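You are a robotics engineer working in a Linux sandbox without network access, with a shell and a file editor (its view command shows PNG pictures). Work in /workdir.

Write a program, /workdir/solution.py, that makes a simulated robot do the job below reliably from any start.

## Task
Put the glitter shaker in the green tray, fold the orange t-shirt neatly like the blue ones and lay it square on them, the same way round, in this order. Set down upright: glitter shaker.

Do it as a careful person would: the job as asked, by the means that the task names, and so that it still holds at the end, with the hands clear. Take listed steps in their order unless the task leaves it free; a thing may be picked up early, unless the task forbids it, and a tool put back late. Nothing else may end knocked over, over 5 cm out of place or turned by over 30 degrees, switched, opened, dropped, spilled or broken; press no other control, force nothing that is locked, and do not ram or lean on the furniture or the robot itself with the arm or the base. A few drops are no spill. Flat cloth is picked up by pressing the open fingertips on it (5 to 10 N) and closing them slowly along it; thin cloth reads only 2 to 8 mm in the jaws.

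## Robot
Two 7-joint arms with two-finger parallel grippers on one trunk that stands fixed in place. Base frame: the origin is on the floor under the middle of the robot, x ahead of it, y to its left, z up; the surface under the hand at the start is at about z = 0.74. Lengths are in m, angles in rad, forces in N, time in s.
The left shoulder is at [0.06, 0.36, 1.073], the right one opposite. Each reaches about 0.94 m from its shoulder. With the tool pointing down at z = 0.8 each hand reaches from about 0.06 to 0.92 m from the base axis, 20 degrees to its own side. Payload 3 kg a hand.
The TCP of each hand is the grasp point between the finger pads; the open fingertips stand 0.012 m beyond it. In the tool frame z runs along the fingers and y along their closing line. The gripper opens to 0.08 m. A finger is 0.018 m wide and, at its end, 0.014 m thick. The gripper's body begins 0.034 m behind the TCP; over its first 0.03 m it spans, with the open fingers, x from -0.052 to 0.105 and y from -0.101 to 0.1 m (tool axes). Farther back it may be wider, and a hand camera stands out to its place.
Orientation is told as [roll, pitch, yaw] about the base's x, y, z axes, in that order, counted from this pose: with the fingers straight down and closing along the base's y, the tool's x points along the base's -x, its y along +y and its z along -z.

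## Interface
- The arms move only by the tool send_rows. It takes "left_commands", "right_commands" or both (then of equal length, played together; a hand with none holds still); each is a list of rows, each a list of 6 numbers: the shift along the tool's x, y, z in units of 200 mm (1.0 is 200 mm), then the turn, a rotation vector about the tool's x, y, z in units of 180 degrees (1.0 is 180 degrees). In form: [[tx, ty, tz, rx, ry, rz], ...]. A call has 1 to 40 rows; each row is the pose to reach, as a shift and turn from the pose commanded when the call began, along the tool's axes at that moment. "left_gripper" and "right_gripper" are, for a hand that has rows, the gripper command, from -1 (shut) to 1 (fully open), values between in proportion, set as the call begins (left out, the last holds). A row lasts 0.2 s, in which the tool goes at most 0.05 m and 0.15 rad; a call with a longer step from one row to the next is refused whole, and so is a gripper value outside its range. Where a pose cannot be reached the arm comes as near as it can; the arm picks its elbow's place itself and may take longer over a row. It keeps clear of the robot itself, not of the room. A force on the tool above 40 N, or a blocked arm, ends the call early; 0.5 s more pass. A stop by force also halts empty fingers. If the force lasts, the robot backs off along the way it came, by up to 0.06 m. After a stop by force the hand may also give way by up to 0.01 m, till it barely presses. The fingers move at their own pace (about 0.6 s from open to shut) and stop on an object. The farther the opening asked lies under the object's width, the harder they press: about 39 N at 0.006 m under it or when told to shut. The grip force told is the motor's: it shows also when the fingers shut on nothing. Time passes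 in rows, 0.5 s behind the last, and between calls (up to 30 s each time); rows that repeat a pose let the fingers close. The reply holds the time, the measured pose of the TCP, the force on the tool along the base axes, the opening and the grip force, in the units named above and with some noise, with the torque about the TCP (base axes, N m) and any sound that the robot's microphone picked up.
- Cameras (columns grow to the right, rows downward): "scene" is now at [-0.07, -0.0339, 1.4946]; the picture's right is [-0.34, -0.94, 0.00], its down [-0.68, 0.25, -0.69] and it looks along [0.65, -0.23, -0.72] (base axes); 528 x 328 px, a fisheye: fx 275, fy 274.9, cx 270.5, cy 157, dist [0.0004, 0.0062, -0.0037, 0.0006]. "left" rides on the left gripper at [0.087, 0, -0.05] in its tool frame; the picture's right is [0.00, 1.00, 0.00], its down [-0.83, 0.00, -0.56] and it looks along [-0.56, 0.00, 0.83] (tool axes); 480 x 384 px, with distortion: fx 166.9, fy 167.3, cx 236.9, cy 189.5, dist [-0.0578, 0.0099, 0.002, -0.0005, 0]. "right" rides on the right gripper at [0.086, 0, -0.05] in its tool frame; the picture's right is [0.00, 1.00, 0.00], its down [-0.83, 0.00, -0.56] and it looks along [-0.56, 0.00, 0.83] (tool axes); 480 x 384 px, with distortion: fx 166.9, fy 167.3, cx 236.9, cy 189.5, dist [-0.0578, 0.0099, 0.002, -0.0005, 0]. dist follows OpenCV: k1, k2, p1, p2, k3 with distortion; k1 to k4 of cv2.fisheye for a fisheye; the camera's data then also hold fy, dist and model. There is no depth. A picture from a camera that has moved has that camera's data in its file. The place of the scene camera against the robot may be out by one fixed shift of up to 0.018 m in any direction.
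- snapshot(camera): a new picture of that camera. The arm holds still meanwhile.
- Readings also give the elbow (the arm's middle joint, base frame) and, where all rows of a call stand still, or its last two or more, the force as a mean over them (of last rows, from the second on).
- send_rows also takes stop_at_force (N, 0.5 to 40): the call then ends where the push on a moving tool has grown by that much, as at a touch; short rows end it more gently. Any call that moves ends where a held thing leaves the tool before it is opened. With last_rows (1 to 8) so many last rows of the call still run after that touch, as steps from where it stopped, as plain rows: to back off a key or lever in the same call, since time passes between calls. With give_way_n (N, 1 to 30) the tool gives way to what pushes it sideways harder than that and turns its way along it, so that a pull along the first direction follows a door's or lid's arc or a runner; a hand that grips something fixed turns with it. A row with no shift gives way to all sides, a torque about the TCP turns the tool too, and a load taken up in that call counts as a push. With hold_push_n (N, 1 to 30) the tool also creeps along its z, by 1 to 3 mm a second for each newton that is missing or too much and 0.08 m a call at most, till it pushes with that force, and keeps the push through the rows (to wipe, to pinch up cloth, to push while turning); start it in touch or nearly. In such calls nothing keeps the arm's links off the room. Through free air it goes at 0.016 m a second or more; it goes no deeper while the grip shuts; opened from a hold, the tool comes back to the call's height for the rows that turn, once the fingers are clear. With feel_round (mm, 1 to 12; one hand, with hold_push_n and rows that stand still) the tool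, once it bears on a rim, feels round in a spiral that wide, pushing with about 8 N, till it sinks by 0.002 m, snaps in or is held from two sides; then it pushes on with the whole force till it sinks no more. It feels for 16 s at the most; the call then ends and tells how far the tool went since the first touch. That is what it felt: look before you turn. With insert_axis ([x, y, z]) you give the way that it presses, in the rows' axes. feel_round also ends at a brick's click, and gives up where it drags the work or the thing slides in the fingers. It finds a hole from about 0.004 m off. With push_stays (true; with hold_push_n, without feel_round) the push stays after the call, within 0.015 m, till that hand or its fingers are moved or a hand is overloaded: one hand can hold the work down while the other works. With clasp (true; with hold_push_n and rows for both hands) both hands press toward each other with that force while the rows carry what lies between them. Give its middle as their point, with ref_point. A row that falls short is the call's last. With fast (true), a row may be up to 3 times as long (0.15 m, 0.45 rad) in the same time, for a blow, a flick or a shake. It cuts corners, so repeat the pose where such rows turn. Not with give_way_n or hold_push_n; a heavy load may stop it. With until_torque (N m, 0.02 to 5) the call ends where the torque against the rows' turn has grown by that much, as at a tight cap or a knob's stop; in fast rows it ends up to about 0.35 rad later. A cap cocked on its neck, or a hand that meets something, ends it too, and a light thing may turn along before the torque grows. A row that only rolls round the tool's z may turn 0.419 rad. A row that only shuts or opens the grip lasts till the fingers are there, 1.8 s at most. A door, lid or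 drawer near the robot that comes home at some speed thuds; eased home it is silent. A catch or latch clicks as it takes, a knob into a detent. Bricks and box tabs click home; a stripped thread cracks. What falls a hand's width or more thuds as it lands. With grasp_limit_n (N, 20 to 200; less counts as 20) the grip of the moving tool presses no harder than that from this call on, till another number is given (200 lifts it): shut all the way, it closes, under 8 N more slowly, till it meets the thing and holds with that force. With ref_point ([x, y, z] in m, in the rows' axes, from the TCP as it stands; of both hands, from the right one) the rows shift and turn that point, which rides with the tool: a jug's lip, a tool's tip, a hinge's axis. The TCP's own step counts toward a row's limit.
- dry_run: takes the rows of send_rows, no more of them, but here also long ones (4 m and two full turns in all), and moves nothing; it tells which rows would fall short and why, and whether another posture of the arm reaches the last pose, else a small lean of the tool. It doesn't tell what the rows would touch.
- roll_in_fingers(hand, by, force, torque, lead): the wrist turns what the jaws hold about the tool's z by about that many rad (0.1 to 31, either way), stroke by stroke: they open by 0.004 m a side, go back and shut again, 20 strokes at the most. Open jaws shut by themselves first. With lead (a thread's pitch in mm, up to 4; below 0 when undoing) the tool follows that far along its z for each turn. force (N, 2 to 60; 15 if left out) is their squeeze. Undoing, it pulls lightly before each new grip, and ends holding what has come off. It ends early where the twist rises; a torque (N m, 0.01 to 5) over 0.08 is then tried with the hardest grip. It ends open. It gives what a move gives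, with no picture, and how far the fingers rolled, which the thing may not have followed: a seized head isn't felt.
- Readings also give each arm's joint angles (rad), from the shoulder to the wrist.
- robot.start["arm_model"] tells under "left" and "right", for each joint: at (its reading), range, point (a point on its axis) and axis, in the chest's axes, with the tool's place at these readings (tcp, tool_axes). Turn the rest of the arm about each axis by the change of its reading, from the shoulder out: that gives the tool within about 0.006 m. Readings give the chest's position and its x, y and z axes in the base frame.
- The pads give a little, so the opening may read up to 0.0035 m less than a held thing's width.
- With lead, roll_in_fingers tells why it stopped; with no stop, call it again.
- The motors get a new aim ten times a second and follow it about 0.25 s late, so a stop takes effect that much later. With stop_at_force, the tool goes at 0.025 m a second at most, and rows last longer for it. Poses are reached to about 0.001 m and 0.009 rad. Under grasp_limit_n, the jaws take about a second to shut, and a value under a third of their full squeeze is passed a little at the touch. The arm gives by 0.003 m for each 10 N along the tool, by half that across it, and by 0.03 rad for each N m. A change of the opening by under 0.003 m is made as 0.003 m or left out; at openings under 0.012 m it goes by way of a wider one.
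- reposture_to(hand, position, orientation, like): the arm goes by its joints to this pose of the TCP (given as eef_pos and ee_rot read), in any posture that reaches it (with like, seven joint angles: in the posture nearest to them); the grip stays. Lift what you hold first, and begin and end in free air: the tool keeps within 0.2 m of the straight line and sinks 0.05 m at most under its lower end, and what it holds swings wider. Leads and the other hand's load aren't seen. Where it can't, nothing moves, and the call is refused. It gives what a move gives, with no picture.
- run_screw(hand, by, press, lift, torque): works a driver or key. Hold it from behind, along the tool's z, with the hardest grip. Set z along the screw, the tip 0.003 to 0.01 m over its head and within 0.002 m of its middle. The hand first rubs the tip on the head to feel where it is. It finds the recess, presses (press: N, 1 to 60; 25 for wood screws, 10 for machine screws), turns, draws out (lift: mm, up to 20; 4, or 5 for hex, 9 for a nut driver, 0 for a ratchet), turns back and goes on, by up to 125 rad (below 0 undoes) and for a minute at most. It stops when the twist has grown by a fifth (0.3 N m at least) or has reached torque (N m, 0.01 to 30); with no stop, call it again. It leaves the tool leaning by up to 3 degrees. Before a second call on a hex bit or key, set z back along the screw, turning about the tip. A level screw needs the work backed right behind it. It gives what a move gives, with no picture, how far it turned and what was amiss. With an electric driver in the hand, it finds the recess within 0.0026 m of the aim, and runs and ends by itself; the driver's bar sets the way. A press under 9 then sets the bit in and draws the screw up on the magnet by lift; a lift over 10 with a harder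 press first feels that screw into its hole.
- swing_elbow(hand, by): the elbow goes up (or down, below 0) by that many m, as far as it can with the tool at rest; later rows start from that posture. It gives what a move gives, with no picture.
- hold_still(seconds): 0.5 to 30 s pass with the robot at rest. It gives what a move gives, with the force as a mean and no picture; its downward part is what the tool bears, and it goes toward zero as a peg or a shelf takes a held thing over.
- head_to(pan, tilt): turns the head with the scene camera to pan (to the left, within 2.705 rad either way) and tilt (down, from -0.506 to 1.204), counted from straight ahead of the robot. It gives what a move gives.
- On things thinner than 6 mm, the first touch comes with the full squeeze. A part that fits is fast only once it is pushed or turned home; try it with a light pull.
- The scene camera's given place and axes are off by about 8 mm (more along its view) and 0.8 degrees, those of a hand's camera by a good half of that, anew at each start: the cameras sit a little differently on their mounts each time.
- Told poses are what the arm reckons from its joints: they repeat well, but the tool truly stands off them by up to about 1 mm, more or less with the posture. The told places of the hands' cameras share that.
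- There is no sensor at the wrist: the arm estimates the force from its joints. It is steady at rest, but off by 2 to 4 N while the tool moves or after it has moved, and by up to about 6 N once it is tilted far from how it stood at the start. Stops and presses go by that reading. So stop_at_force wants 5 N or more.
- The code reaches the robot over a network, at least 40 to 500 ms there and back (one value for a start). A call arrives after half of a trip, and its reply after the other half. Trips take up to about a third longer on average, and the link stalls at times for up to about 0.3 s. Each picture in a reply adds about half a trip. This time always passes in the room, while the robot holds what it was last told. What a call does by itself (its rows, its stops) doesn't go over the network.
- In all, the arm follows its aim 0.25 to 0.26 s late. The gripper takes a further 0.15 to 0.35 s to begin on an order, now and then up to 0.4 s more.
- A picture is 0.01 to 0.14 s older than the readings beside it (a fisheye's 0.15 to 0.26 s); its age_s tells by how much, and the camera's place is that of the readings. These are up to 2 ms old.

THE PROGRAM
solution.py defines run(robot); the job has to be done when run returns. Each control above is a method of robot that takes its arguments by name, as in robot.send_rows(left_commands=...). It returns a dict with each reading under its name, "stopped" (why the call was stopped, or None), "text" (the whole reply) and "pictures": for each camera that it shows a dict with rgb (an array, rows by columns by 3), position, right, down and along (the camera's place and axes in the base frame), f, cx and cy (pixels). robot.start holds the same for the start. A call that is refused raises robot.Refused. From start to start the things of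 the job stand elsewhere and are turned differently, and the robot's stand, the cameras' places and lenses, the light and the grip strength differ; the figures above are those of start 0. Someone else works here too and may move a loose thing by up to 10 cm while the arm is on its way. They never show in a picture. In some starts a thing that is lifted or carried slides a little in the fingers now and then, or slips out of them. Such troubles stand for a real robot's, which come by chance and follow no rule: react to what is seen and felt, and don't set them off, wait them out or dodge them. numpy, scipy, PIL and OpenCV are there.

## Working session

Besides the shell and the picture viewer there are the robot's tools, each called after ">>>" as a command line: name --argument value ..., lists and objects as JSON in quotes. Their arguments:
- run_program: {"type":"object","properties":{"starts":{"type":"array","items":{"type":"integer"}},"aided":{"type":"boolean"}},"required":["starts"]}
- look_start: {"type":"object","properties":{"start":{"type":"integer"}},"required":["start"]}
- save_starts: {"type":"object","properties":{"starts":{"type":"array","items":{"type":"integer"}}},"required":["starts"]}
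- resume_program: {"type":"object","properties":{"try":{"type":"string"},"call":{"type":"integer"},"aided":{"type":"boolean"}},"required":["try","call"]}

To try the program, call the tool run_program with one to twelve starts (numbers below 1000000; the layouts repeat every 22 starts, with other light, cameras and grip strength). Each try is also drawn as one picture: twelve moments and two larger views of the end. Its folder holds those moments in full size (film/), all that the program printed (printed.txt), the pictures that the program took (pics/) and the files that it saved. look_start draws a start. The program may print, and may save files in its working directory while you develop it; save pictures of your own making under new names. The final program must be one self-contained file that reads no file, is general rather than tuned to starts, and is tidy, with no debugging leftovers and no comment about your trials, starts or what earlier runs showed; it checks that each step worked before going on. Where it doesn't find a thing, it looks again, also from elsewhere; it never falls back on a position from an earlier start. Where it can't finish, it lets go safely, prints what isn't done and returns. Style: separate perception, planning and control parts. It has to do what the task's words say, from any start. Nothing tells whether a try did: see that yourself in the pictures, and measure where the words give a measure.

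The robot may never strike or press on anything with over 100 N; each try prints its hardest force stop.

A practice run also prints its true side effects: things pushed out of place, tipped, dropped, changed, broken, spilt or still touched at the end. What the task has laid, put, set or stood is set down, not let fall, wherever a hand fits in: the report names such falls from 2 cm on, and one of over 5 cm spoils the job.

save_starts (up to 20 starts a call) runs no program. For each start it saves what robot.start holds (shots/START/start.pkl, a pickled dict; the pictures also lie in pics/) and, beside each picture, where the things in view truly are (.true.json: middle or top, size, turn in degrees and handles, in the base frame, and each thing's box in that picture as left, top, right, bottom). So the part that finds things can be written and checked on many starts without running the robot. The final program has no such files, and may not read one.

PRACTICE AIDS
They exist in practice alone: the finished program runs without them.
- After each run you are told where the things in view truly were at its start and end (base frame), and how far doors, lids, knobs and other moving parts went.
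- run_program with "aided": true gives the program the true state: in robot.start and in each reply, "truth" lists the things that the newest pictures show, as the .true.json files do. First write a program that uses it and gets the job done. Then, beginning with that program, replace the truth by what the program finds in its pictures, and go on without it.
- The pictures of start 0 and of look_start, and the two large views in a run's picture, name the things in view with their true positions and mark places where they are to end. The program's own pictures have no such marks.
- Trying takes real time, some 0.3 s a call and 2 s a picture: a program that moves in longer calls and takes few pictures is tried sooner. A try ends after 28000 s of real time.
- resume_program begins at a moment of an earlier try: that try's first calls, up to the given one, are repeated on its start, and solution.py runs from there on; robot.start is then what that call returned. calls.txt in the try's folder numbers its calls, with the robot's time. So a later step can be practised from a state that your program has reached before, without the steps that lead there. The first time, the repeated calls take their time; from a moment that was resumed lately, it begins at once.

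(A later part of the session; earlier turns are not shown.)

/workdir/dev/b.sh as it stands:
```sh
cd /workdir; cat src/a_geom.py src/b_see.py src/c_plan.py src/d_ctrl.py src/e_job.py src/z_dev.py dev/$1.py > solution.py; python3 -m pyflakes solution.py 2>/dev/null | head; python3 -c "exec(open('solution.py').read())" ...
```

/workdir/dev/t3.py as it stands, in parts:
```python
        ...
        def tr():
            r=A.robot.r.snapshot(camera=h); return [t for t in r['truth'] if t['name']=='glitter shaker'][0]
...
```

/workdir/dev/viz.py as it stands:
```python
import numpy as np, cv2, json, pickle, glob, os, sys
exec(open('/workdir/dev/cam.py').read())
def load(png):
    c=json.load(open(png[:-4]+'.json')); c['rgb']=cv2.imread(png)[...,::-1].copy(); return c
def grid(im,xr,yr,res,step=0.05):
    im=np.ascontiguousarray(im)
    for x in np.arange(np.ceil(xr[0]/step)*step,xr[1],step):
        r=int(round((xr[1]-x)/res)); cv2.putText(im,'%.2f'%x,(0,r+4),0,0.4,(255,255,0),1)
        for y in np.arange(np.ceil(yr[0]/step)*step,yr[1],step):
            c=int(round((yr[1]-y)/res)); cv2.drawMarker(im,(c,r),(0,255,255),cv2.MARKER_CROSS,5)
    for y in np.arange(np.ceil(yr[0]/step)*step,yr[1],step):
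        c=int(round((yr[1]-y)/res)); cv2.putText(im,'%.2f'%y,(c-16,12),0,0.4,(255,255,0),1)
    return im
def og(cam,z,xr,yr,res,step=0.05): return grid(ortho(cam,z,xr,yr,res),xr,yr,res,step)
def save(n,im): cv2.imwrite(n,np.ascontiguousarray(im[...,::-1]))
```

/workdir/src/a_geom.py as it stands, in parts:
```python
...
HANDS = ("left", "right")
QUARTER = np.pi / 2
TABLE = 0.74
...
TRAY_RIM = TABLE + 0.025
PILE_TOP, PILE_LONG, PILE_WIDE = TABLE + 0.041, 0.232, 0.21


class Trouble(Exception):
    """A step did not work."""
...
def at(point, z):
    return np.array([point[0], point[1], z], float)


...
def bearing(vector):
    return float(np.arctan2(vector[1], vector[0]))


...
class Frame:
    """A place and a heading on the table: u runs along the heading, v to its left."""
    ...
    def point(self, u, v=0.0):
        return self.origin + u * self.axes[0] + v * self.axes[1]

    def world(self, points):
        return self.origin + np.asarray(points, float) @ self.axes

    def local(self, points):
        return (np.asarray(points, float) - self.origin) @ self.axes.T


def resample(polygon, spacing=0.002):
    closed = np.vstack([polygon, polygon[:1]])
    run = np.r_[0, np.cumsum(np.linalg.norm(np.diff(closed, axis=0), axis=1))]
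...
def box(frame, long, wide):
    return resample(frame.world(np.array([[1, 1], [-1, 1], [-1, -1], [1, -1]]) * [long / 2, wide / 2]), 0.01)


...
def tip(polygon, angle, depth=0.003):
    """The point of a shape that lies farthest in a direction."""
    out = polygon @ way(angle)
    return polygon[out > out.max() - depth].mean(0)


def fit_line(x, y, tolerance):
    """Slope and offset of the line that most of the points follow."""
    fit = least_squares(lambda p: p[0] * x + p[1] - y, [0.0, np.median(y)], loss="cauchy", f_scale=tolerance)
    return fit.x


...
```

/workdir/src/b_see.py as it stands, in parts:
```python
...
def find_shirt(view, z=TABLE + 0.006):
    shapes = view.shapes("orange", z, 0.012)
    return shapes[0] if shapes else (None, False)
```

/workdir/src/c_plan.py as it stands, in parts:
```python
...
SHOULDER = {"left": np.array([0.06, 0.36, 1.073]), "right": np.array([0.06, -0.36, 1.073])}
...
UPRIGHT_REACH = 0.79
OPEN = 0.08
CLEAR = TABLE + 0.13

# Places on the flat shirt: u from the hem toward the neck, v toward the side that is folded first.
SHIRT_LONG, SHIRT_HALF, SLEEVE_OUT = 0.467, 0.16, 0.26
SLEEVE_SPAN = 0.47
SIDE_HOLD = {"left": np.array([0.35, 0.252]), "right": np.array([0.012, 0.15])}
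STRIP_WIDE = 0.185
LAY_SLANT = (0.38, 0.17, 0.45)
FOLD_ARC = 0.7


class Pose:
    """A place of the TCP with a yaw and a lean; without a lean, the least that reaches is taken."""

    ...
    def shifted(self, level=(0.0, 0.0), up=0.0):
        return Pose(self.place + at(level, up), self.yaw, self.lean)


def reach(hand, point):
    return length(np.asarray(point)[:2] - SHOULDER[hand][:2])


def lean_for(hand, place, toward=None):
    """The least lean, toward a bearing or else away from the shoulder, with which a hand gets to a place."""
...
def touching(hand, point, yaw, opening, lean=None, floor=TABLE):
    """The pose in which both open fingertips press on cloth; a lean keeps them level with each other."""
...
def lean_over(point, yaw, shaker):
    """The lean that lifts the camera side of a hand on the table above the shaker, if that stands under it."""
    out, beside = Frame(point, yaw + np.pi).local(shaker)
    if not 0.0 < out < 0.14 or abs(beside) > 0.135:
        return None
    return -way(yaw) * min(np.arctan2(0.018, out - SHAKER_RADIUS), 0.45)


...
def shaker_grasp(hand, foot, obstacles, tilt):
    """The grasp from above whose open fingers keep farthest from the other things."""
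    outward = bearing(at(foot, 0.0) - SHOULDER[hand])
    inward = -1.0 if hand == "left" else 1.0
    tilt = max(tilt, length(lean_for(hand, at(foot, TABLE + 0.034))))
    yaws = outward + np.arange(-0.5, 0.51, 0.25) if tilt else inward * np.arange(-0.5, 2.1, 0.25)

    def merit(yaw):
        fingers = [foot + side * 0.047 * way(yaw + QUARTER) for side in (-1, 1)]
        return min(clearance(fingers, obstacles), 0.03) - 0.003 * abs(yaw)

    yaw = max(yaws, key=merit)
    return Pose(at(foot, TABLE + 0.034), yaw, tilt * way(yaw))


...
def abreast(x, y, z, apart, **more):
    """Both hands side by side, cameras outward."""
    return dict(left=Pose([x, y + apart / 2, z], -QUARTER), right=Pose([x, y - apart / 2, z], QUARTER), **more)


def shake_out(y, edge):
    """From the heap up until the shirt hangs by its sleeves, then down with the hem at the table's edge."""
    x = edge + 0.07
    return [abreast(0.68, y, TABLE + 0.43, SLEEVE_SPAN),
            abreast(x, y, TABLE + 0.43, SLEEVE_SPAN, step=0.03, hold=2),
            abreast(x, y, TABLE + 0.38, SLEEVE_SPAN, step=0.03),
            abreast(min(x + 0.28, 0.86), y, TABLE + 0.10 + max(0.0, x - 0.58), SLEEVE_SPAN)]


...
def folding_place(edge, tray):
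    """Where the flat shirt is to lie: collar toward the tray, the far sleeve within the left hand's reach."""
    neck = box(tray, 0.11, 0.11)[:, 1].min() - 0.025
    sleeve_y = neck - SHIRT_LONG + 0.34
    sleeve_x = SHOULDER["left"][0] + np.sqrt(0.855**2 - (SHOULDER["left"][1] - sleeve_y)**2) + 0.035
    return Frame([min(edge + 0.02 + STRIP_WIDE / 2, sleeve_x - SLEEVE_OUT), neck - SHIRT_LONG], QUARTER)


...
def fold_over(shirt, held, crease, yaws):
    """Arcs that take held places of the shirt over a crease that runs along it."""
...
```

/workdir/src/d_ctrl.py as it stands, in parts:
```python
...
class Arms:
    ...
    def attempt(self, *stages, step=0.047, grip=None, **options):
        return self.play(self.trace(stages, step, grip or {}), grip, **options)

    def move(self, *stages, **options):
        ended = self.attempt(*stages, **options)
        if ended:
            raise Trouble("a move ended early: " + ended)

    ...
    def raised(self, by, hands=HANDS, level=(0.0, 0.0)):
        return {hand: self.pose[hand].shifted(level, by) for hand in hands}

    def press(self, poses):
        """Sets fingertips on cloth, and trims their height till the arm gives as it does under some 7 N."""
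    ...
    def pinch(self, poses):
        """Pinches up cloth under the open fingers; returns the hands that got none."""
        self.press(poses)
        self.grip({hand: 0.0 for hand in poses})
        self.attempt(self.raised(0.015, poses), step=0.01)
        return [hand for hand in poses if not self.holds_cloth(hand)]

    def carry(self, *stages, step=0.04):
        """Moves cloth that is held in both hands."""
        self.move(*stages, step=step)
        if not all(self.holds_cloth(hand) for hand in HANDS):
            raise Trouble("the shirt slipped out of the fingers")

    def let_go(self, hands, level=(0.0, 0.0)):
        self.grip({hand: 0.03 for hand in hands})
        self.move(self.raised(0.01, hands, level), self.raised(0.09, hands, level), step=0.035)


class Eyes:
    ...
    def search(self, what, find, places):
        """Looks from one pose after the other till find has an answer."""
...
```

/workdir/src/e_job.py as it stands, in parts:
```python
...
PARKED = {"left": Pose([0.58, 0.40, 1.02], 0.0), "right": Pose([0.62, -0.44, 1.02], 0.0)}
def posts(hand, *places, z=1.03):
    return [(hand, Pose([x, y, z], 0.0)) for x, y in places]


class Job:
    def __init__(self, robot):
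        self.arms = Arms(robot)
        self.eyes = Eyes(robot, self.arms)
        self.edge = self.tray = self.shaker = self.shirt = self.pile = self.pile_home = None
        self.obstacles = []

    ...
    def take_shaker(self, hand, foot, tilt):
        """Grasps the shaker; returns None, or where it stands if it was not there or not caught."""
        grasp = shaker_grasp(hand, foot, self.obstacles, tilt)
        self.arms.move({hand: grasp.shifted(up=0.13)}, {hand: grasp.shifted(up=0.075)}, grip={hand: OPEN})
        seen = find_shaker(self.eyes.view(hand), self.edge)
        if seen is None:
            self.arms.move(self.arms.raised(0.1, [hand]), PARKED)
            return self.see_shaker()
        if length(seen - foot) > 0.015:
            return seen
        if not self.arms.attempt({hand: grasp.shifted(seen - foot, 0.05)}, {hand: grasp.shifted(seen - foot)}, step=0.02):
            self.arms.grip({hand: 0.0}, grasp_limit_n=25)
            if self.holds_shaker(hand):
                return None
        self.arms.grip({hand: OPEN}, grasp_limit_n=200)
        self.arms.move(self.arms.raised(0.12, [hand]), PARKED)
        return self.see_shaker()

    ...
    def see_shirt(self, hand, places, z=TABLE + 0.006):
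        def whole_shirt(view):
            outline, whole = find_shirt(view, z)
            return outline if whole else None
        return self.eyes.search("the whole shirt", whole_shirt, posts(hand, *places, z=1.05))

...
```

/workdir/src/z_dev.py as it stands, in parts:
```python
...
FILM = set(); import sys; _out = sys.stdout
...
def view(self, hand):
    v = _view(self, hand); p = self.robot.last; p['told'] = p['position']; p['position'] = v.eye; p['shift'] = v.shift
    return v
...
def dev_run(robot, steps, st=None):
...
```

```bash
cd /workdir; cat dev/e24.py dev/e25.py; python3 - <<'EOF'
import json,glob,numpy as np
for s in range(22):
    T={}
    for f in glob.glob('/workdir/shots/%d/pics/*true.json'%s):
        J=json.load(open(f)); J=J if isinstance(J,list) else J['things']
        for t in J:
            k=t['name']+('%.2f'%t['centre'][2] if 'blue' in t['name'] else '')
            T[k]=t
    p=T.get('folded blue t-shirt0.77'); q=T.get('folded blue t-shirt0.75'); tr=T.get('small tray'); sh=T.get('glitter shaker'); o=T.get('orange t-shirt')
    print(s,'pile',p and (p['centre'][:2],p['yaw']+90),'low',q and (np.round(np.array(q['centre'][:2])-p['centre'][:2],3).tolist(),q['yaw']-p['yaw']),'tray',tr and tr['centre'][:2],'sh',sh and sh['centre'][:2],'heap',o and o['centre'][:2])
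EOF
```

```text
def run(robot):
    A = Arms(robot); D=Dbg(robot,A)
    D.tick('start'); p=A.pose['right']; d=-way(p.yaw)
    for i in range(1,9):
        ok=A.move(dict(right=Pose(p.p+at(d*0.015*i,0),p.yaw,p.lean)),step=0.015)
        r=A.last; print(i,r['right_eef_pos'],r['right_ee_rot'],r['right_contact_force'],r['right_ft_torque'],r['right_elbow'],r['right_joint angles'])
        if not ok: break
    D.snap('r','right'); D.snap('s','scene')
    A.move(dict(left=Pose([0.55,0.1,0.85],-PI/2+0.0,[0,-0.5]))); D.snap('l','left')
def run(robot):
    A = Arms(robot); D=Dbg(robot,A)
    if not push(A,D,np.array([0.706,-0.194]),np.radians(15),np.array([0.728,-0.501]),np.radians(-5),1,0): 
        D.tick('fail'); return
    A.move(dict(right=Pose([0.68,-0.47,1.02],0)),step=0.048); pile_truth(robot,D,'p3'); D.snap('s','scene')
0 pile None low None tray [0.74, 0.353] sh [0.706, -0.282] heap [0.704, 0.06]
1 pile ([0.697, -0.363], 8.0) low ([0.014, -0.001], -3.0) tray [0.696, 0.459] sh [0.626, -0.147] heap [0.681, 0.139]
2 pile ([0.715, -0.383], 8.0) low ([0.013, 0.0], -2.0) tray [0.816, 0.404] sh [0.601, -0.095] heap [0.703, 0.163]
3 pile ([0.81, -0.46], -3.0) low None tray [0.706, 0.353] sh [0.651, -0.239] heap [0.744, 0.058]
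4 pile ([0.77, -0.452], 29.0) low ([0.012, -0.001], -3.0) tray [0.773, 0.347] sh [0.614, -0.151] heap [0.79, 0.103]
5 pile ([0.832, -0.44], 4.0) low ([0.012, -0.005], -3.0) tray [0.716, 0.352] sh [0.62, -0.21] heap [0.713, 0.041]
6 pile None low None tray [0.736, 0.392] sh [0.662, -0.22] heap [0.785, 0.103]
7 pile ([0.714, -0.446], -1.0) low ([0.01, -0.009], -3.0) tray [0.749, 0.37] sh [0.628, -0.2] heap [0.815, 0.041]
8 pile ([0.677, -0.481], 12.0) low ([0.014, 0.001], -3.0) tray [0.737, 0.363] sh [0.596, -0.227] heap [0.788, 0.057]
9 pile ([0.768, -0.55], 27.0) low None tray [0.691, 0.269] sh [0.795, -0.336] heap [0.772, -0.007]
10 pile None low None tray [0.616, 0.283] sh [0.734, -0.351] heap [0.725, -0.001]
11 pile ([0.676, -0.474], 8.0) low ([0.014, -0.001], -2.0) tray [0.789, 0.354] sh [0.636, -0.3] heap [0.71, 0.067]
12 pile ([0.769, -0.462], -7.0) low ([0.009, -0.015], -2.0) tray [0.719, 0.327] sh [0.647, -0.236] heap [0.766, 0.045]
13 pile ([0.748, -0.5], -12.0) low ([0.008, -0.014], -3.0) tray [0.758, 0.342] sh [0.63, -0.32] heap [0.726, 0.051]
14 pile ([0.78, -0.501], 1.0) low None tray [0.68, 0.333] sh [0.788, -0.342] heap [0.808, 0.06]
15 pile None low None tray [0.793, 0.328] sh [0.67, -0.227] heap [0.76, 0.047]
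16 pile None low None tray [0.792, 0.428] sh [0.596, -0.2] heap [0.759, 0.162]
17 pile ([0.757, -0.425], -14.0) low ([0.007, -0.013], -2.0) tray [0.652, 0.351] sh [0.695, -0.235] heap [0.754, 0.089]
18 pile ([0.684, -0.468], -6.0) low ([0.009, -0.014], -3.0) tray [0.743, 0.315] sh [0.729, -0.305] heap [0.704, 0.048]
19 pile ([0.737, -0.477], -23.0) low ([0.006, -0.008], -2.0) tray [0.773, 0.348] sh [0.66, -0.283] heap [0.781, 0.059]
20 pile None low None tray [0.761, 0.285] sh [0.631, -0.247] heap [0.688, 0.012]
21 pile ([0.786, -0.478], -1.0) low ([0.01, -0.01], -3.0) tray [0.818, 0.237] sh [0.656, -0.312] heap [0.74, -0.038]
```

```bash
cd /workdir; python3 - <<'EOF'
import re
def sub(path, old, new, n=1):
    s=open(path).read(); assert s.count(old)>=1, (path, old); open(path,'w').write(s.replace(old,new) if n==0 else s.replace(old,new,n))
# geometry
sub('src/a_geom.py','''    def local(self, points):
        return (np.asarray(points, float) - self.origin) @ self.axes.T
''','''    def local(self, points):
        return (np.asarray(points, float) - self.origin) @ self.axes.T

    def moved(self, u=0.0, v=0.0, turn=0.0):
        return Frame(self.point(u, v), self.angle + turn)
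''')
sub('src/a_geom.py','''PILE_TOP, PILE_LONG, PILE_WIDE = TABLE + 0.041, 0.232, 0.21
''','''PILE_TOP, PILE_LONG, PILE_WIDE = TABLE + 0.041, 0.232, 0.21
SHIRT_LONG, SLEEVE_OUT = 0.467, 0.26
STRIP_WIDE = 0.185
''')
open('src/b_see.py','a').write('''

def long_side(points, side, first, last):
    """Slope and offset of one straight side of a shape that is given in a frame running along it."""
    edge = points[(side * points[:, 1] > 0.03) & (first < points[:, 0]) & (points[:, 0] < last)]
    if len(edge) < 10:
        raise Trouble("the shirt does not lie as it should")
    return fit_line(edge[:, 0], edge[:, 1], 0.003)


def short_end(points):
    """Where a shape that is given in a frame running along it begins."""
    end = points[(np.abs(points[:, 1]) < 0.065) & (points[:, 0] < 0.15)]
    if len(end) < 10:
        raise Trouble("the shirt does not lie as it should")
    return np.median(end[:, 0])


def fit_half_folded(outline, frame):
    """The frame of the shirt with its near side folded in: from the hem, half a strip's width off the crease."""
    for _ in range(2):
        points = frame.local(outline)
        slope, offset = long_side(points, 1, 0.04, 0.38)
        frame = frame.moved(short_end(points), offset - STRIP_WIDE / 2, np.arctan(slope))
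    return frame


def fit_strip(outline, frame):
    """The frame and width of the shirt with both sides folded in: from the collar toward the hem."""
    for _ in range(3):
        points = frame.local(outline)
        left, right = (long_side(points, side, 0.05, 0.25) for side in (1, -1))
        slope, offset = (left + right) / 2
        frame = frame.moved(short_end(points), offset, np.arctan(slope))
    return frame, (left - right) @ [0.08, 1.0]
''')
sub('src/c_plan.py','''SHIRT_LONG, SHIRT_HALF, SLEEVE_OUT = 0.467, 0.16, 0.26
''','')
sub('src/c_plan.py','''STRIP_WIDE = 0.185
LAY_SLANT = (0.38, 0.17, 0.45)''','''LAY_SLANT = (0.38, 0.17, 0.3)''')
sub('src/c_plan.py','np.array([0.35, 0.252])','np.array([0.355, 0.232])')
sub('src/c_plan.py','TABLE + 0.034','TABLE + SHAKER_GRIP',0)
sub('src/c_plan.py','OPEN = 0.08\n','OPEN = 0.08\nSHAKER_GRIP = 0.026\n')
sub('src/c_plan.py','''    """From the heap up until the shirt hangs by its sleeves, then down with the hem at the table's edge."""
    x = edge + 0.07
    return [abreast(0.68, y, TABLE + 0.43, SLEEVE_SPAN),
            abreast(x, y, TABLE + 0.43, SLEEVE_SPAN, step=0.03, hold=2),
            abreast(x, y, TABLE + 0.38, SLEEVE_SPAN, step=0.03),
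            abreast(min(x + 0.28, 0.86), y, TABLE + 0.10 + max(0.0, x - 0.58), SLEEVE_SPAN)]
''','''    """From the heap up until the shirt hangs by its sleeves, then onto the table over its edge, hem last."""
    return [abreast(0.68, y, TABLE + 0.43, SLEEVE_SPAN),
            abreast(edge - 0.04, y, TABLE + 0.43, SLEEVE_SPAN, step=0.035, hold=2),
            abreast(edge - 0.04, y, TABLE + 0.35, SLEEVE_SPAN, step=0.03),
            abreast(edge + 0.08, y, TABLE + 0.33, SLEEVE_SPAN),
            abreast(0.86, y, TABLE + 0.15 + (edge - 0.56), SLEEVE_SPAN)]
''')
sub('src/c_plan.py','''    neck = box(tray, 0.11, 0.11)[:, 1].min() - 0.025
''','''    neck = min(box(tray, 0.11, 0.11)[:, 1].min() - 0.025, 0.26)
''')
open('src/c_plan.py','a').write('''

def far_side_holds(shirt, outline):
    """Where the far sleeve and the far side by the hem are pinched, on the shirt and as poses."""
    points = shirt.local(outline)
    side = long_side(points, -1, 0.02, 0.1) @ [0.03, 1.0]
    held = {"left": tip(points, -QUARTER) + [-0.012, 0.035], "right": np.array([0.025, side + 0.012])}
    yaws = {"left": bearing(at(shirt.world(held["left"]), 0.0) - SHOULDER["left"]), "right": shirt.angle}
    return held, {hand: touching(hand, shirt.world(held[hand]), yaws[hand], 0.036) for hand in HANDS}


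def shoulder_holds(frame, u, z, splay=0.05):
    """Both hands side by side across a frame, cameras outward and wrists apart."""
    poses = {}
    for hand, side in zip(HANDS, (1, -1)):
        place = at(frame.point(u, side * SHOULDERS_APART / 2), z)
        poses[hand] = Pose(place, frame.angle - side * QUARTER, lean_for(hand, place) - side * splay * frame.axes[1])
    return poses


def turning_presses(strip, shaker):
    """Fingertips on the collar end and on the middle of the strip, to slide it round."""
    neck = strip.point(0.045)
    return {"left": touching("left", neck, strip.angle, 0.05, lean_over(neck, strip.angle, shaker)),
            "right": touching("right", strip.point(TURN_PRESS), strip.angle + QUARTER, 0.06)}


def strip_stop(strip, edge, shaker):
    """Where the strip is slid to: hem away from the pile, and room for both hands at its shoulders."""
    stop = Frame([edge + 0.078, strip.origin[1]], STRIP_HEADING)
    for _ in range(40):
        along, out = stop.local(shaker) - [SHOULDER_PINCH, SHOULDERS_APART / 2]
        if reach("right", stop.point(TURN_PRESS)) < 0.845 and max(-along, out) > 0.13:
            break
        stop = Frame(stop.origin - [0.0, 0.005], stop.angle)
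    return stop


def between(start, goal, share):
    return Frame(start.origin + share * (goal.origin - start.origin), start.angle + share * (goal.angle - start.angle))


def push_twist(start, goal):
    """The steady motion that takes the pile to a goal, in its own frame, and where along its side that is pushed."""
    turn = goal.angle - start.angle
    shift = start.moved(turn=turn / 2).local(goal.origin) / np.sinc(turn / (2 * np.pi))
    side = -np.sign(shift[1])
    return shift, turn, side, (PILE_DRAG * turn + side * PILE_WIDE / 2 * shift[0]) / shift[1]


def pile_stop(pile, strip, edge):
    """The nearest place to push the pile to, beside the strip, at which the left hand reaches over it."""
    def faults(guess):
        stop = Frame(guess, guess[2])
        corners = box(stop, PILE_LONG, PILE_WIDE)
        shift, turn, _, offset = push_twist(pile, stop)
        over = [reach("left", stop.point(0.075, SHOULDERS_APART / 2)) - 0.845,
                strip.local(corners)[:, 1].max() + STRIP_WIDE / 2 + 0.02,
                (edge - corners[:, 0].min()) / 4, (stop.angle - 0.45) / 4,
                (abs(shift[0]) - 0.35 * abs(shift[1])) / 2, (abs(offset) - 0.06) / 2]
        return np.r_[np.maximum(over, 0.0), 0.05 * shift, 0.005 * turn]
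    best = least_squares(faults, [0.69, -0.23, 0.25], x_scale=[1, 1, 5]).x
    return Frame(best, best[2])


def push_path(start, goal, tilt):
    """Poses of the open right hand at the pile's side: above, down beside it, along the push, and off again."""
    shift, turn, side, offset = push_twist(start, goal)

    def hand(share, off=0.0, up=0.0):
        chord = Frame(start.origin, start.angle + share * turn / 2)
        pile = Frame(chord.world(share * shift * np.sinc(share * turn / (2 * np.pi))), start.angle + share * turn)
        place = at(pile.point(np.clip(offset, -0.06, 0.06), side * (PILE_WIDE / 2 + 0.014 + off)), TABLE + 0.024 + up)
        return {"right": Pose(place, pile.angle + QUARTER, lean_for("right", place) - side * tilt * pile.axes[1])}
    return ([hand(0.0, 0.03, 0.11), hand(0.0, 0.03, 0.05)], hand(0.0, 0.03),
            [hand(share) for share in np.linspace(0, 1, 9)], [hand(1.0, 0.025), hand(1.0, 0.03, 0.11)])


def lift_strip(strip, pile):
    """From the shoulder pinch up into a hang, and over the pile."""
    rise = [shoulder_holds(strip, SHOULDER_PINCH + u, TABLE + z) for u, z in ((0.0, 0.08), (0.06, 0.24), (0.13, 0.40))]
    turned = Frame(strip.point(0.17), (strip.angle + pile.angle) / 2)
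    return rise + [shoulder_holds(turned, 0.0, PILE_TOP + 0.47), dict(shoulder_holds(pile, 0.048, PILE_TOP + 0.47), hold=3)]


def lay_in_half(pile):
    """The hem half is laid toward the robot, then the collar half back over it."""
    def over(u, z, **more):
        return dict(shoulder_holds(pile, u, PILE_TOP + z), **more)
    hem_half = [over(0.068, 0.45, hold=2), over(0.048, 0.42), over(-0.032, 0.37), over(-0.152, 0.26), over(-0.182, 0.225)]
    collar_half = [over(-0.132, 0.215), over(-0.052, 0.18), over(0.018, 0.12), over(0.053, 0.06), over(0.058, 0.035)]
    return hem_half, collar_half
''')
sub('src/c_plan.py','FOLD_ARC = 0.7\n','''FOLD_ARC = 0.7
STRIP_HEADING, TURN_PRESS = -0.70, 0.26
SHOULDERS_APART, SHOULDER_PINCH = 0.168, 0.022
PILE_DRAG = 0.016
''')
s=open('src/e_job.py').read()
s=s.replace('self.edge = self.tray = self.shaker = self.shirt = self.pile = self.pile_home = None','self.edge = self.tray = self.shaker = self.shirt = self.strip = self.pile = self.pile_home = None')
s=s.replace('{hand: grasp.shifted(up=0.075)}','{hand: grasp.shifted(up=0.083)}')
s+='''
    def fold_far_side(self):
        arms = self.arms
        y = self.shirt.point(SHIRT_LONG / 2)[1]
        for _ in range(3):
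            arms.move({"right": Pose([0.66, y - 0.35, 0.95], QUARTER / 2)})
            outline = self.see_shirt("left", [(0.67, y), (0.62, y + 0.05), (0.72, y)])
            self.shirt = fit_half_folded(outline, self.shirt)
            held, poses = far_side_holds(self.shirt, outline)
            arms.move({"left": poses["left"].shifted(up=0.12)}, {hand: poses[hand].shifted(up=0.06) for hand in HANDS},
                      grip={hand: 0.036 for hand in HANDS})
            if not arms.pinch(poses):
                yaws = {hand: poses[hand].yaw for hand in HANDS}
                arms.carry(*fold_over(self.shirt, held, -STRIP_WIDE / 2, yaws), step=0.03)
                arms.let_go(HANDS, 0.04 * self.shirt.axes[1])
                self.strip = self.shirt.moved(SHIRT_LONG, 0.0, -np.pi)
                return
            arms.let_go(HANDS)
        raise Trouble("cannot get hold of the far side")

    def see_strip(self):
        x, y = self.strip.point(0.15)
        self.arms.move({"right": Pose([0.64, y - 0.45, 0.97], QUARTER / 2)})
        self.arms.move({"left": Pose([x, y, 1.05], 0.0)})
        outline = find_shirt(self.eyes.view("left"), TABLE + 0.01)[0]
        self.strip, wide = fit_strip(outline, self.strip)
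        print("strip", self.strip.origin, np.degrees(self.strip.angle), wide)

    def turn_strip(self):
        arms = self.arms
        self.see_strip()
        stop = strip_stop(self.strip, self.edge, self.shaker)
        path = [turning_presses(between(self.strip, stop, share), self.shaker) for share in np.linspace(0, 1, 11)]
        arms.move({"left": path[0]["left"].shifted(up=0.12)}, {hand: path[0][hand].shifted(up=0.06) for hand in HANDS},
                  grip={"left": 0.05, "right": 0.06})
        arms.press(path[0])
        trim = {hand: arms.pose[hand].place[2] - path[0][hand].place[2] for hand in HANDS}
        arms.move(*[{hand: poses[hand].shifted(up=trim[hand]) for hand in HANDS} for poses in path[1:]], step=0.03)
        arms.move(arms.raised(0.08))
        self.strip = stop
        self.see_strip()

    def see_pile(self, near=(0.75, -0.46)):
        x, y = near
        return self.eyes.search("the pile", find_pile, posts("right", (x - 0.07, y), (x - 0.14, y + 0.08), (x, y - 0.08)))

    def push_pile(self, goal, tilt):
        above, beside, along, away = push_path(self.pile, goal, tilt)
        self.arms.move(*above, grip={"right": OPEN})
        if not self.arms.attempt(beside, step=0.01, stop_at_force=8):
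            self.arms.move(*along, step=0.025)
            self.arms.move(*away)
            self.pile = goal
        else:
            self.arms.move(self.arms.raised(0.1, ["right"]))

    def fetch_pile(self):
        self.arms.move({"left": PARKED["left"]})
        self.pile = self.pile_home = self.see_pile()
        goal = pile_stop(self.pile, self.strip, self.edge)
        self.push_pile(goal, 0.0)
        self.pile = self.see_pile(self.pile.origin)
        print("pile", self.pile_home.origin, np.degrees(self.pile_home.angle), "goal", goal.origin, np.degrees(goal.angle), "is", self.pile.origin, np.degrees(self.pile.angle))

    def take_shoulders(self):
        arms = self.arms
        for _ in range(3):
            self.see_strip()
            poses = shoulder_holds(self.strip, SHOULDER_PINCH, TABLE + 0.015)
            arms.move({"left": poses["left"].shifted(up=0.13)}, {hand: poses[hand].shifted(up=0.09) for hand in HANDS},
                      grip={hand: 0.055 for hand in HANDS})
            if not arms.pinch(poses):
                return
            arms.let_go(HANDS)
        raise Trouble("cannot get hold of the shoulders")

    def lay_on_pile(self):
        arms = self.arms
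        hem_half, collar_half = lay_in_half(self.pile)
        arms.carry(*lift_strip(self.strip, self.pile))
        arms.carry(*hem_half, step=0.03)
        arms.carry(*collar_half, step=0.03)
        arms.let_go(HANDS, 0.025 * self.pile.axes[0])

    def return_pile(self):
        self.push_pile(self.pile_home, 0.45)
'''
open('src/e_job.py','w').write(s)
EOF
cat > dev/plans.py <<'EOF'
exec(''.join(open('/workdir/src/%s.py'%n).read() for n in ('a_geom','b_see','c_plan')))
L=[(1,.509,(.697,-.363,8),(.696,.459)),(2,.559,(.715,-.383,8),(.816,.404)),(3,.559,(.81,-.46,-3),(.706,.353)),(4,.559,(.77,-.452,29),(.773,.347)),(5,.559,(.832,-.44,4),(.716,.352)),(8,.559,(.677,-.481,12),(.737,.363)),(9,.559,(.768,-.55,27),(.691,.269)),(9,.509,(.768,-.55,27),(.691,.269)),(10,.509,(.75,-.5,0),(.616,.283)),(10,.559,(.75,-.5,0),(.616,.283)),(13,.559,(.748,-.5,-12),(.758,.342)),(17,.559,(.757,-.425,-14),(.652,.351)),(18,.559,(.684,-.468,-6),(.743,.315)),(19,.559,(.737,-.477,-23),(.773,.348)),(21,.559,(.786,-.478,-1),(.818,.237))]
for s,e,p,t in L:
    sh=folding_place(e,Frame(t,0.2)); st=strip_stop(sh.moved(SHIRT_LONG,0,-np.pi),e,np.array(t)); P=Frame(p,np.radians(p[2])); G=pile_stop(P,st,e)
    c=box(G,PILE_LONG,PILE_WIDE); shift,turn,side,off=push_twist(P,G)
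    print(s,e,'neck',sh.point(SHIRT_LONG).round(3),'->',st.origin.round(3),'pile',G.origin.round(3),round(np.degrees(G.angle)),'reach %.3f gap %.3f overhang %.3f'%(reach('left',G.point(0.075,0.084)),-st.local(c)[:,1].max()-STRIP_WIDE/2,e-c[:,0].min()),shift.round(2),'off %.3f'%off)
EOF
python3 dev/plans.py
```

```text
1 0.509 neck [0.622 0.26 ] -> [0.587 0.24 ] pile [ 0.674 -0.289] 24 reach 0.845 gap 0.106 overhang -0.018 [-0.    0.08] off 0.060
2 0.559 neck [0.659 0.26 ] -> [0.637 0.14 ] pile [ 0.701 -0.261] 26 reach 0.846 gap 0.024 overhang 0.006 [0.02 0.12] off 0.021
3 0.559 neck [0.659 0.26 ] -> [0.637 0.13 ] pile [ 0.701 -0.263] 26 reach 0.846 gap 0.018 overhang 0.007 [-0.07  0.22] off 0.070
4 0.559 neck [0.659 0.257] -> [0.637 0.142] pile [ 0.7   -0.263] 26 reach 0.846 gap 0.028 overhang 0.007 [0.03 0.2 ] off -0.018
5 0.559 neck [0.659 0.26 ] -> [0.637 0.135] pile [ 0.704 -0.259] 26 reach 0.846 gap 0.018 overhang 0.004 [-0.08  0.21] off 0.068
8 0.559 neck [0.659 0.26 ] -> [0.637 0.14 ] pile [ 0.688 -0.266] 21 reach 0.846 gap 0.033 overhang 0.016 [0.07 0.2 ] off -0.024
9 0.559 neck [0.633 0.179] -> [0.637 0.034] pile [ 0.656 -0.32 ] 26 reach 0.848 gap 0.018 overhang 0.052 [0.   0.26] off -0.002
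9 0.509 neck [0.622 0.179] -> [0.587 0.074] pile [ 0.651 -0.321] 26 reach 0.846 gap 0.020 overhang 0.006 [-0.    0.26] off -0.000
10 0.509 neck [0.622 0.193] -> [0.587 0.078] pile [ 0.654 -0.319] 26 reach 0.846 gap 0.019 overhang 0.004 [-0.05  0.2 ] off 0.064
10 0.559 neck [0.638 0.193] -> [0.637 0.138] pile [ 0.697 -0.267] 26 reach 0.846 gap 0.030 overhang 0.010 [0.   0.24] off 0.030
13 0.559 neck [0.657 0.252] -> [0.637 0.142] pile [ 0.697 -0.267] 26 reach 0.846 gap 0.033 overhang 0.010 [-0.02  0.24] off 0.054
17 0.559 neck [0.659 0.26 ] -> [0.637 0.14 ] pile [ 0.707 -0.255] 26 reach 0.846 gap 0.016 overhang 0.001 [-0.03  0.18] off 0.082
18 0.559 neck [0.649 0.225] -> [0.637 0.12 ] pile [ 0.695 -0.27 ] 26 reach 0.846 gap 0.020 overhang 0.012 [0.05 0.2 ] off 0.021
19 0.559 neck [0.659 0.258] -> [0.637 0.138] pile [ 0.704 -0.258] 26 reach 0.846 gap 0.018 overhang 0.003 [-0.03  0.23] off 0.073
21 0.559 neck [0.62  0.147] -> [0.637 0.107] pile [ 0.689 -0.278] 26 reach 0.846 gap 0.020 overhang 0.018 [-0.05  0.22] off 0.059
```

```bash
cd /workdir; cat >> src/z_dev.py <<'EOF'
def top_view(job):
    x, y = job.pile.origin
    job.arms.move(dict(left=PARKED['left']), dict(right=Pose([x - 0.02, y, 1.02], 0.0)), grip={'right': OPEN})
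    job.eyes.view('right')
    for t in job.arms.robot.last['things'] or []:
        if 'shirt' in t['name']: print('TRUTH', {k: v for k, v in t.items() if k != 'box'})
STEPS = [('a','survey'),('b','place_shaker'),('c','spread_shirt'),('d','fold_near_side'),('e','fold_far_side'),('f','turn_strip'),('g','fetch_pile'),('h','take_shoulders'),('i','lay_on_pile'),('j',top_view),('k','return_pile'),('l',top_view)]
EOF
cat > dev/t1.py <<'EOF'
def run(robot):
    FILM.update('cdi')
    dev_run(robot, STEPS)
EOF
bash dev/b.sh t1
```

```text
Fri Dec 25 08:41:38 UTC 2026
```

>>> run_program --starts '[0,1,2,4,9,10]' --aided true

```text
start 0: the program ran to its end; ended at 225 s after 126 calls; force stops 0; side effects: hs pile was pushed out of place; picture: runs/041_start0/film.png
truly, at the start (base frame, m): glitter shaker middle [0.706, -0.282, 0.766], turned 119.0 degrees; green tray top [0.74, 0.353, 0.744], turned -93.0 degrees; orange t-shirt middle [0.704, 0.06, 0.75], its own corners (two of the hem, then the upper outer ends) [[0.644, 0.157, 0.767], [0.622, 0.117, 0.742], [0.71, 0.245, 0.758], [0.664, -0.209, 0.741]], the middle of its top edge [0.67, -0.019, 0.772], 42% lying open; small tray middle [0.74, 0.353, 0.752], turned -93.0 degrees
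truly, at the end (base frame, m): glitter shaker middle [0.738, 0.352, 0.77], turned 168.0 degrees; green tray top [0.74, 0.353, 0.744], turned -93.0 degrees; orange t-shirt middle [0.698, 0.117, 0.749], its own corners (two of the hem, then the upper outer ends) [[0.907, -0.012, 0.755], [0.893, -0.032, 0.758], [0.618, 0.186, 0.765], [0.591, 0.178, 0.766]], the middle of its top edge [0.52, 0.239, 0.742], 45% lying open; small tray middle [0.74, 0.353, 0.752], turned -93.0 degrees
FAIL h Trouble('cannot get hold of the shoulders')

start 1: the program ran to its end; ended at 241 s after 118 calls; force stops 1, the hardest at 40 N; side effects: hs pile was pushed out of place; picture: runs/041_start1/film.png
truly, at the start (base frame, m): glitter shaker middle [0.626, -0.147, 0.766], turned 40.0 degrees; green tray top [0.696, 0.459, 0.744], turned -90.0 degrees; orange t-shirt middle [0.681, 0.139, 0.75], its own corners (two of the hem, then the upper outer ends) [[0.613, 0.23, 0.767], [0.594, 0.188, 0.742], [0.671, 0.324, 0.757], [0.665, -0.133, 0.741]], the middle of its top edge [0.654, 0.058, 0.772], 42% lying open; folded blue t-shirt middle [0.697, -0.363, 0.771], turned -82.0 degrees; folded blue t-shirt middle [0.711, -0.364, 0.75], turned -85.0 degrees; small tray middle [0.696, 0.459, 0.752], turned -90.0 degrees
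truly, at the end (base frame, m): glitter shaker middle [0.69, 0.455, 0.77], turned 11.0 degrees; green tray top [0.696, 0.459, 0.744], turned -90.0 degrees; orange t-shirt middle [0.725, 0.132, 0.749], its own corners (two of the hem, then the upper outer ends) [[0.928, -0.02, 0.756], [0.902, -0.025, 0.758], [0.649, 0.216, 0.768], [0.653, 0.2, 0.778]], the middle of its top edge [0.577, 0.284, 0.742], 44% lying open; small tray middle [0.696, 0.459, 0.752], turned -90.0 degrees
FAIL h Trouble('cannot get hold of the shoulders')

start 2: the program ran to its end; ended at 225 s after 115 calls; force stops 1, the hardest at 40 N; side effects: hs pile was pushed out of place; picture: runs/041_start2/film.png
truly, at the start (base frame, m): glitter shaker middle [0.601, -0.095, 0.766], turned 126.0 degrees; green tray top [0.816, 0.404, 0.744], turned -93.0 degrees; orange t-shirt middle [0.703, 0.163, 0.75], its own corners (two of the hem, then the upper outer ends) [[0.64, 0.257, 0.767], [0.619, 0.216, 0.742], [0.704, 0.347, 0.758], [0.672, -0.108, 0.741]], the middle of its top edge [0.672, 0.083, 0.772], 42% lying open; folded blue t-shirt middle [0.715, -0.383, 0.771], turned -82.0 degrees; small tray middle [0.816, 0.404, 0.752], turned -93.0 degrees; folded blue t-shirt middle [0.728, -0.383, 0.75], turned -84.0 degrees
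truly, at the end (base frame, m): glitter shaker middle [0.807, 0.404, 0.77], turned 126.0 degrees; green tray top [0.816, 0.404, 0.744], turned -93.0 degrees; orange t-shirt middle [0.662, 0.131, 0.752], its own corners (two of the hem, then the upper outer ends) [[0.837, -0.011, 0.764], [0.833, -0.037, 0.758], [0.602, 0.223, 0.776], [0.572, 0.247, 0.798]], the middle of its top edge [0.641, 0.171, 0.746], 38% lying open; small tray middle [0.816, 0.404, 0.752], turned -93.0 degrees
FAIL h Trouble('cannot get hold of the shoulders')

start 4: the program ran to its end; ended at 118 s after 87 calls; force stops 1, the hardest at 40 N; side effects: hs tray is still touched; picture: runs/041_start4/film.png
truly, at the start (base frame, m): glitter shaker middle [0.614, -0.151, 0.766], turned -164.0 degrees; green tray top [0.773, 0.347, 0.744], turned -77.0 degrees; orange t-shirt middle [0.79, 0.103, 0.75], its own corners (two of the hem, then the upper outer ends) [[0.739, 0.204, 0.767], [0.713, 0.166, 0.742], [0.813, 0.286, 0.758], [0.728, -0.162, 0.741]], the middle of its top edge [0.75, 0.027, 0.772], 42% lying open; folded blue t-shirt middle [0.77, -0.452, 0.771], turned -61.0 degrees; small tray middle [0.773, 0.347, 0.752], turned -77.0 degrees; folded blue t-shirt middle [0.782, -0.453, 0.75], turned -64.0 degrees
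truly, at the end (base frame, m): glitter shaker middle [0.83, 0.324, 0.77], turned -161.0 degrees; green tray top [0.83, 0.334, 0.744], turned -73.0 degrees; orange t-shirt middle [0.786, 0.099, 0.75], its own corners (two of the hem, then the upper outer ends) [[0.741, 0.203, 0.766], [0.713, 0.166, 0.742], [0.825, 0.274, 0.757], [0.72, -0.18, 0.754]], the middle of its top edge [0.742, 0.027, 0.773], 41% lying open; small tray middle [0.83, 0.334, 0.752], turned -73.0 degrees; folded blue t-shirt middle [0.77, -0.452, 0.771], turned -61.0 degrees; folded blue t-shirt middle [0.782, -0.453, 0.75], turned -64.0 degrees
FAIL c Trouble('a move ended early: stopped in row 3 (left hand): the force on the tool passed its limit at 40 N (the readings are from after the stop); the com

start 9: the program ran to its end; ended at 204 s after 108 calls; force stops 0; side effects: hs pile was pushed out of place; hs tee is still touched; picture: runs/041_start9/film.png
truly, at the start (base frame, m): glitter shaker middle [0.795, -0.336, 0.766], turned 140.0 degrees; green tray top [0.691, 0.269, 0.744], turned -60.0 degrees; orange t-shirt middle [0.772, -0.007, 0.75], its own corners (two of the hem, then the upper outer ends) [[0.705, 0.084, 0.767], [0.686, 0.043, 0.742], [0.764, 0.178, 0.758], [0.754, -0.279, 0.741]], the middle of its top edge [0.745, -0.088, 0.772], 42% lying open; small tray middle [0.691, 0.269, 0.752], turned -60.0 degrees; folded blue t-shirt middle [0.768, -0.55, 0.771], turned -63.0 degrees
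truly, at the end (base frame, m): glitter shaker middle [0.687, 0.273, 0.77], turned 169.0 degrees; green tray top [0.692, 0.269, 0.744], turned -60.0 degrees; orange t-shirt middle [0.534, -0.396, 0.906], its own corners (two of the hem, then the upper outer ends) [[0.546, -0.278, 0.733], [0.709, -0.404, 0.788], [0.514, -0.364, 0.99], [0.544, -0.429, 0.968]], the middle of its top edge [0.499, -0.402, 0.93], 21% lying open; folded blue t-shirt middle [0.658, -0.329, 0.771], turned -59.0 degrees; folded blue t-shirt middle [0.669, -0.328, 0.75], turned -60.0 degrees
FAIL i Trouble('a move ended early: out of reach')

start 10: the program ran to its end; ended at 230 s after 126 calls; force stops 3, the hardest at 40 N; side effects: hs tee is still touched; picture: runs/041_start10/film.png
truly, at the start (base frame, m): glitter shaker middle [0.734, -0.351, 0.766], turned 2.0 degrees; green tray top [0.616, 0.283, 0.744], turned -90.0 degrees; orange t-shirt middle [0.725, -0.001, 0.75], its own corners (two of the hem, then the upper outer ends) [[0.665, 0.096, 0.767], [0.643, 0.056, 0.742], [0.732, 0.184, 0.758], [0.685, -0.27, 0.741]], the middle of its top edge [0.691, -0.08, 0.772], 42% lying open; small tray middle [0.616, 0.283, 0.752], turned -90.0 degrees
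truly, at the end (base frame, m): glitter shaker middle [0.614, 0.284, 0.77], turned 16.0 degrees; green tray top [0.616, 0.283, 0.744], turned -90.0 degrees; orange t-shirt middle [0.748, -0.053, 1.034], its own corners (two of the hem, then the upper outer ends) [[0.753, -0.088, 0.809], [0.749, -0.007, 0.746], [0.73, -0.108, 1.115], [0.705, -0.105, 1.097]], the middle of its top edge [0.728, -0.019, 1.218], 11% lying open
FAIL i Trouble('a move ended early: out of reach')
```

```bash
cd /workdir; for s in 0 1 2 9 10; do grep -E '^(strip|pile|FAIL)|>> stop' runs/041_start$s/log.txt | grep -v 'as much as was asked' | cut -c1-130; grep PIC runs/041_start$s/log.txt | awk '{printf "%s ",$3}'; echo; done; python3 dev/multi.py 041 0,1,2,9,10 e0l,f0l,f1l 0.746 0.45 1.1 -0.35 0.35 0.0022 5
```

```text
strip [0.60304659 0.24112026] -88.96022589960425 0.14547468750533274
strip [0.58657309 0.19963542] -41.13409385239104 0.14748469323993357
pile [ 0.7164931  -0.49369011] -2.4697583989416563 goal [ 0.65295794 -0.3191533 ] 25.816036558305903 is [ 0.65375469 -0.32061723] 
strip [0.58593361 0.1997225 ] -41.10762941959154 0.14748787457458917
strip [0.56681119 0.2119834 ] -39.64865848037753 0.14677343093075157
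strip [0.54593137 0.22381641] -37.28491975996636 0.14715413740382766
FAIL h Trouble('cannot get hold of the shoulders')
a0l a1r b0r b1r b2l b3l b4l b5l c0s c1l c2s c3l c4r c5s c6s c7r d0s d1s d2s d3s e0l f0l f1l g0r g1r h0l h1l h2l 
strip [0.58741468 0.23251991] -86.51072634092104 0.1384710024503059
strip [0.58158018 0.2338966 ] -40.597985403673285 0.14262585920898485
pile [ 0.69629998 -0.36608241] 6.323932606544658 goal [ 0.67400311 -0.28778337] 23.42137008991033 is [ 0.67240713 -0.28856977] 24.
strip [0.58132215 0.23395477] -40.60663595255874 0.14273025608056808
  >> stops so far: 1, the hardest at 40 N
  >> stopped in row 1 (right hand): the force on the tool passed its limit at 40 N (the readings are from after the stop); the com
  >> stops so far: 1, the hardest at 40 N
  >> stops so far: 1, the hardest at 40 N
  >> stops so far: 1, the hardest at 40 N
  >> stops so far: 1, the hardest at 40 N
  >> stops so far: 1, the hardest at 40 N
strip [0.58188474 0.23739123] -41.19706706639527 0.14517805472805223
  >> stops so far: 1, the hardest at 40 N
  >> stops so far: 1, the hardest at 40 N
  >> stops so far: 1, the hardest at 40 N
  >> stops so far: 1, the hardest at 40 N
  >> stops so far: 1, the hardest at 40 N
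  >> stops so far: 1, the hardest at 40 N
  >> stops so far: 1, the hardest at 40 N
  >> stops so far: 1, the hardest at 40 N
  >> stops so far: 1, the hardest at 40 N
  >> stops so far: 1, the hardest at 40 N
strip [0.57536195 0.24391725] -40.331486952852586 0.14453516535528163
  >> stops so far: 1, the hardest at 40 N
  >> stops so far: 1, the hardest at 40 N
  >> stops so far: 1, the hardest at 40 N
  >> stops so far: 1, the hardest at 40 N
  >> stops so far: 1, the hardest at 40 N
  >> stops so far: 1, the hardest at 40 N
  >> stops so far: 1, the hardest at 40 N
  >> stops so far: 1, the hardest at 40 N
FAIL h Trouble('cannot get hold of the shoulders')
a0l a1r b0r b1l b2l b3l b4l c0s c1l c2s c3l c4r c5s c6s c7r d0s d1s d2s d3s e0l f0l f1l g0r g1r h0l h1l h2l 
strip [0.57857614 0.18581169] -83.35670316949737 0.16208185155097185
strip [0.58520455 0.18576766] -40.06506806997969 0.16420650733425898
pile [ 0.71441129 -0.38512138] 7.22134083558116 goal [ 0.67713021 -0.29081258] 25.787515446866504 is [ 0.67944477 -0.29095116] 27.
strip [0.58516738 0.1856118 ] -40.128923646401084 0.16350385090139968
  >> stops so far: 1, the hardest at 40 N
  >> stopped in row 1 (right hand): the force on the tool passed its limit at 40 N (the readings are from after the stop); the com
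  >> stops so far: 1, the hardest at 40 N
  >> stops so far: 1, the hardest at 40 N
  >> stops so far: 1, the hardest at 40 N
  >> stops so far: 1, the hardest at 40 N
  >> stops so far: 1, the hardest at 40 N
strip [0.57300735 0.19195213] -37.688073089383785 0.1695077060754112
  >> stops so far: 1, the hardest at 40 N
  >> stops so far: 1, the hardest at 40 N
  >> stops so far: 1, the hardest at 40 N
  >> stops so far: 1, the hardest at 40 N
  >> stops so far: 1, the hardest at 40 N
  >> stops so far: 1, the hardest at 40 N
  >> stops so far: 1, the hardest at 40 N
  >> stops so far: 1, the hardest at 40 N
  >> stops so far: 1, the hardest at 40 N
strip [0.5607814 0.2032006] -37.83256549574179 0.17226333801240692
  >> stops so far: 1, the hardest at 40 N
  >> stops so far: 1, the hardest at 40 N
  >> stops so far: 1, the hardest at 40 N
  >> stops so far: 1, the hardest at 40 N
  >> stops so far: 1, the hardest at 40 N
  >> stops so far: 1, the hardest at 40 N
  >> stops so far: 1, the hardest at 40 N
FAIL h Trouble('cannot get hold of the shoulders')
a0l a1r b0r b1l b2l b3l b4l c0s c1l c2s c3l c4r c5s c6s c7r d0s d1s d2s d3s e0l f0l f1l g0r g1r h0l h1l h2l 
strip [0.58925586 0.08311177] -84.63017713136162 0.13409668302635966
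strip [0.62570961 0.03756904] -42.299223658813375 0.16881009315127624
pile [ 0.76694453 -0.55090922] 26.80848887023312 goal [ 0.64763061 -0.32945062] 26.056127522479706 is [ 0.65674735 -0.33059945] 30
strip [0.62504886 0.0381915 ] -42.38927746129293 0.16844975576946963
FAIL i Trouble('a move ended early: out of reach')
a0l a1r b0r b1r b2l b3l b4l b5l b6r b7r c0l c1s c2l c3r c4s c5s c6r d0s d1s d2s d3s e0l f0l f1l g0r g1r h0l i0s i1s 
strip [0.61442892 0.19089061] -91.99828632593893 0.1474231814744587
strip [0.58507517 0.08336352] -40.52178940680552 0.15288216927179857
pile [ 0.79920436 -0.51471687] 1.767453213813228 goal [ 0.65781441 -0.31624263] 26.354482116921996 is [ 0.80121808 -0.51449102] 1.
strip [0.58520002 0.08324567] -40.541703281447326 0.1528066293956183
  >> stops so far: 1, the hardest at 40 N
  >> stopped in row 1 (right hand): the force on the tool passed its limit at 40 N (the readings are from after the stop); the com
  >> stops so far: 1, the hardest at 40 N
  >> stops so far: 1, the hardest at 40 N
  >> stops so far: 1, the hardest at 40 N
  >> stops so far: 1, the hardest at 40 N
  >> stops so far: 1, the hardest at 40 N
strip [0.57735142 0.09801021] -40.915043120333166 0.15282294775052174
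  >> stops so far: 1, the hardest at 40 N
  >> stops so far: 1, the hardest at 40 N
  >> stops so far: 1, the hardest at 40 N
  >> stops so far: 1, the hardest at 40 N
  >> stops so far: 2, the hardest at 40 N
  >> stopped in row 1 (right hand): the force on the tool passed its limit at 40 N (the readings are from after the stop); the com
  >> stops so far: 2, the hardest at 40 N
  >> stops so far: 2, the hardest at 40 N
  >> stops so far: 2, the hardest at 40 N
  >> stops so far: 2, the hardest at 40 N
  >> stops so far: 2, the hardest at 40 N
strip [0.57129495 0.10527144] -40.41969007884223 0.15188400352034498
  >> stops so far: 2, the hardest at 40 N
  >> stops so far: 2, the hardest at 40 N
  >> stops so far: 2, the hardest at 40 N
  >> stops so far: 2, the hardest at 40 N
  >> stops so far: 2, the hardest at 40 N
  >> stops so far: 3, the hardest at 40 N
  >> stopped in row 1 (right hand): the force on the tool passed its limit at 40 N (the readings are from after the stop); the com
  >> stops so far: 3, the hardest at 40 N
  >> stops so far: 3, the hardest at 40 N
FAIL i Trouble('a move ended early: out of reach')
a0l a1r b0r b1r b2r b3l b4l b5l b6l c0l c1s c2l c3r c4s c5s c6r d0s d1s d2s d3s e0l f0l f1l g0r g1r h0l h1l h2l i0s 
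```

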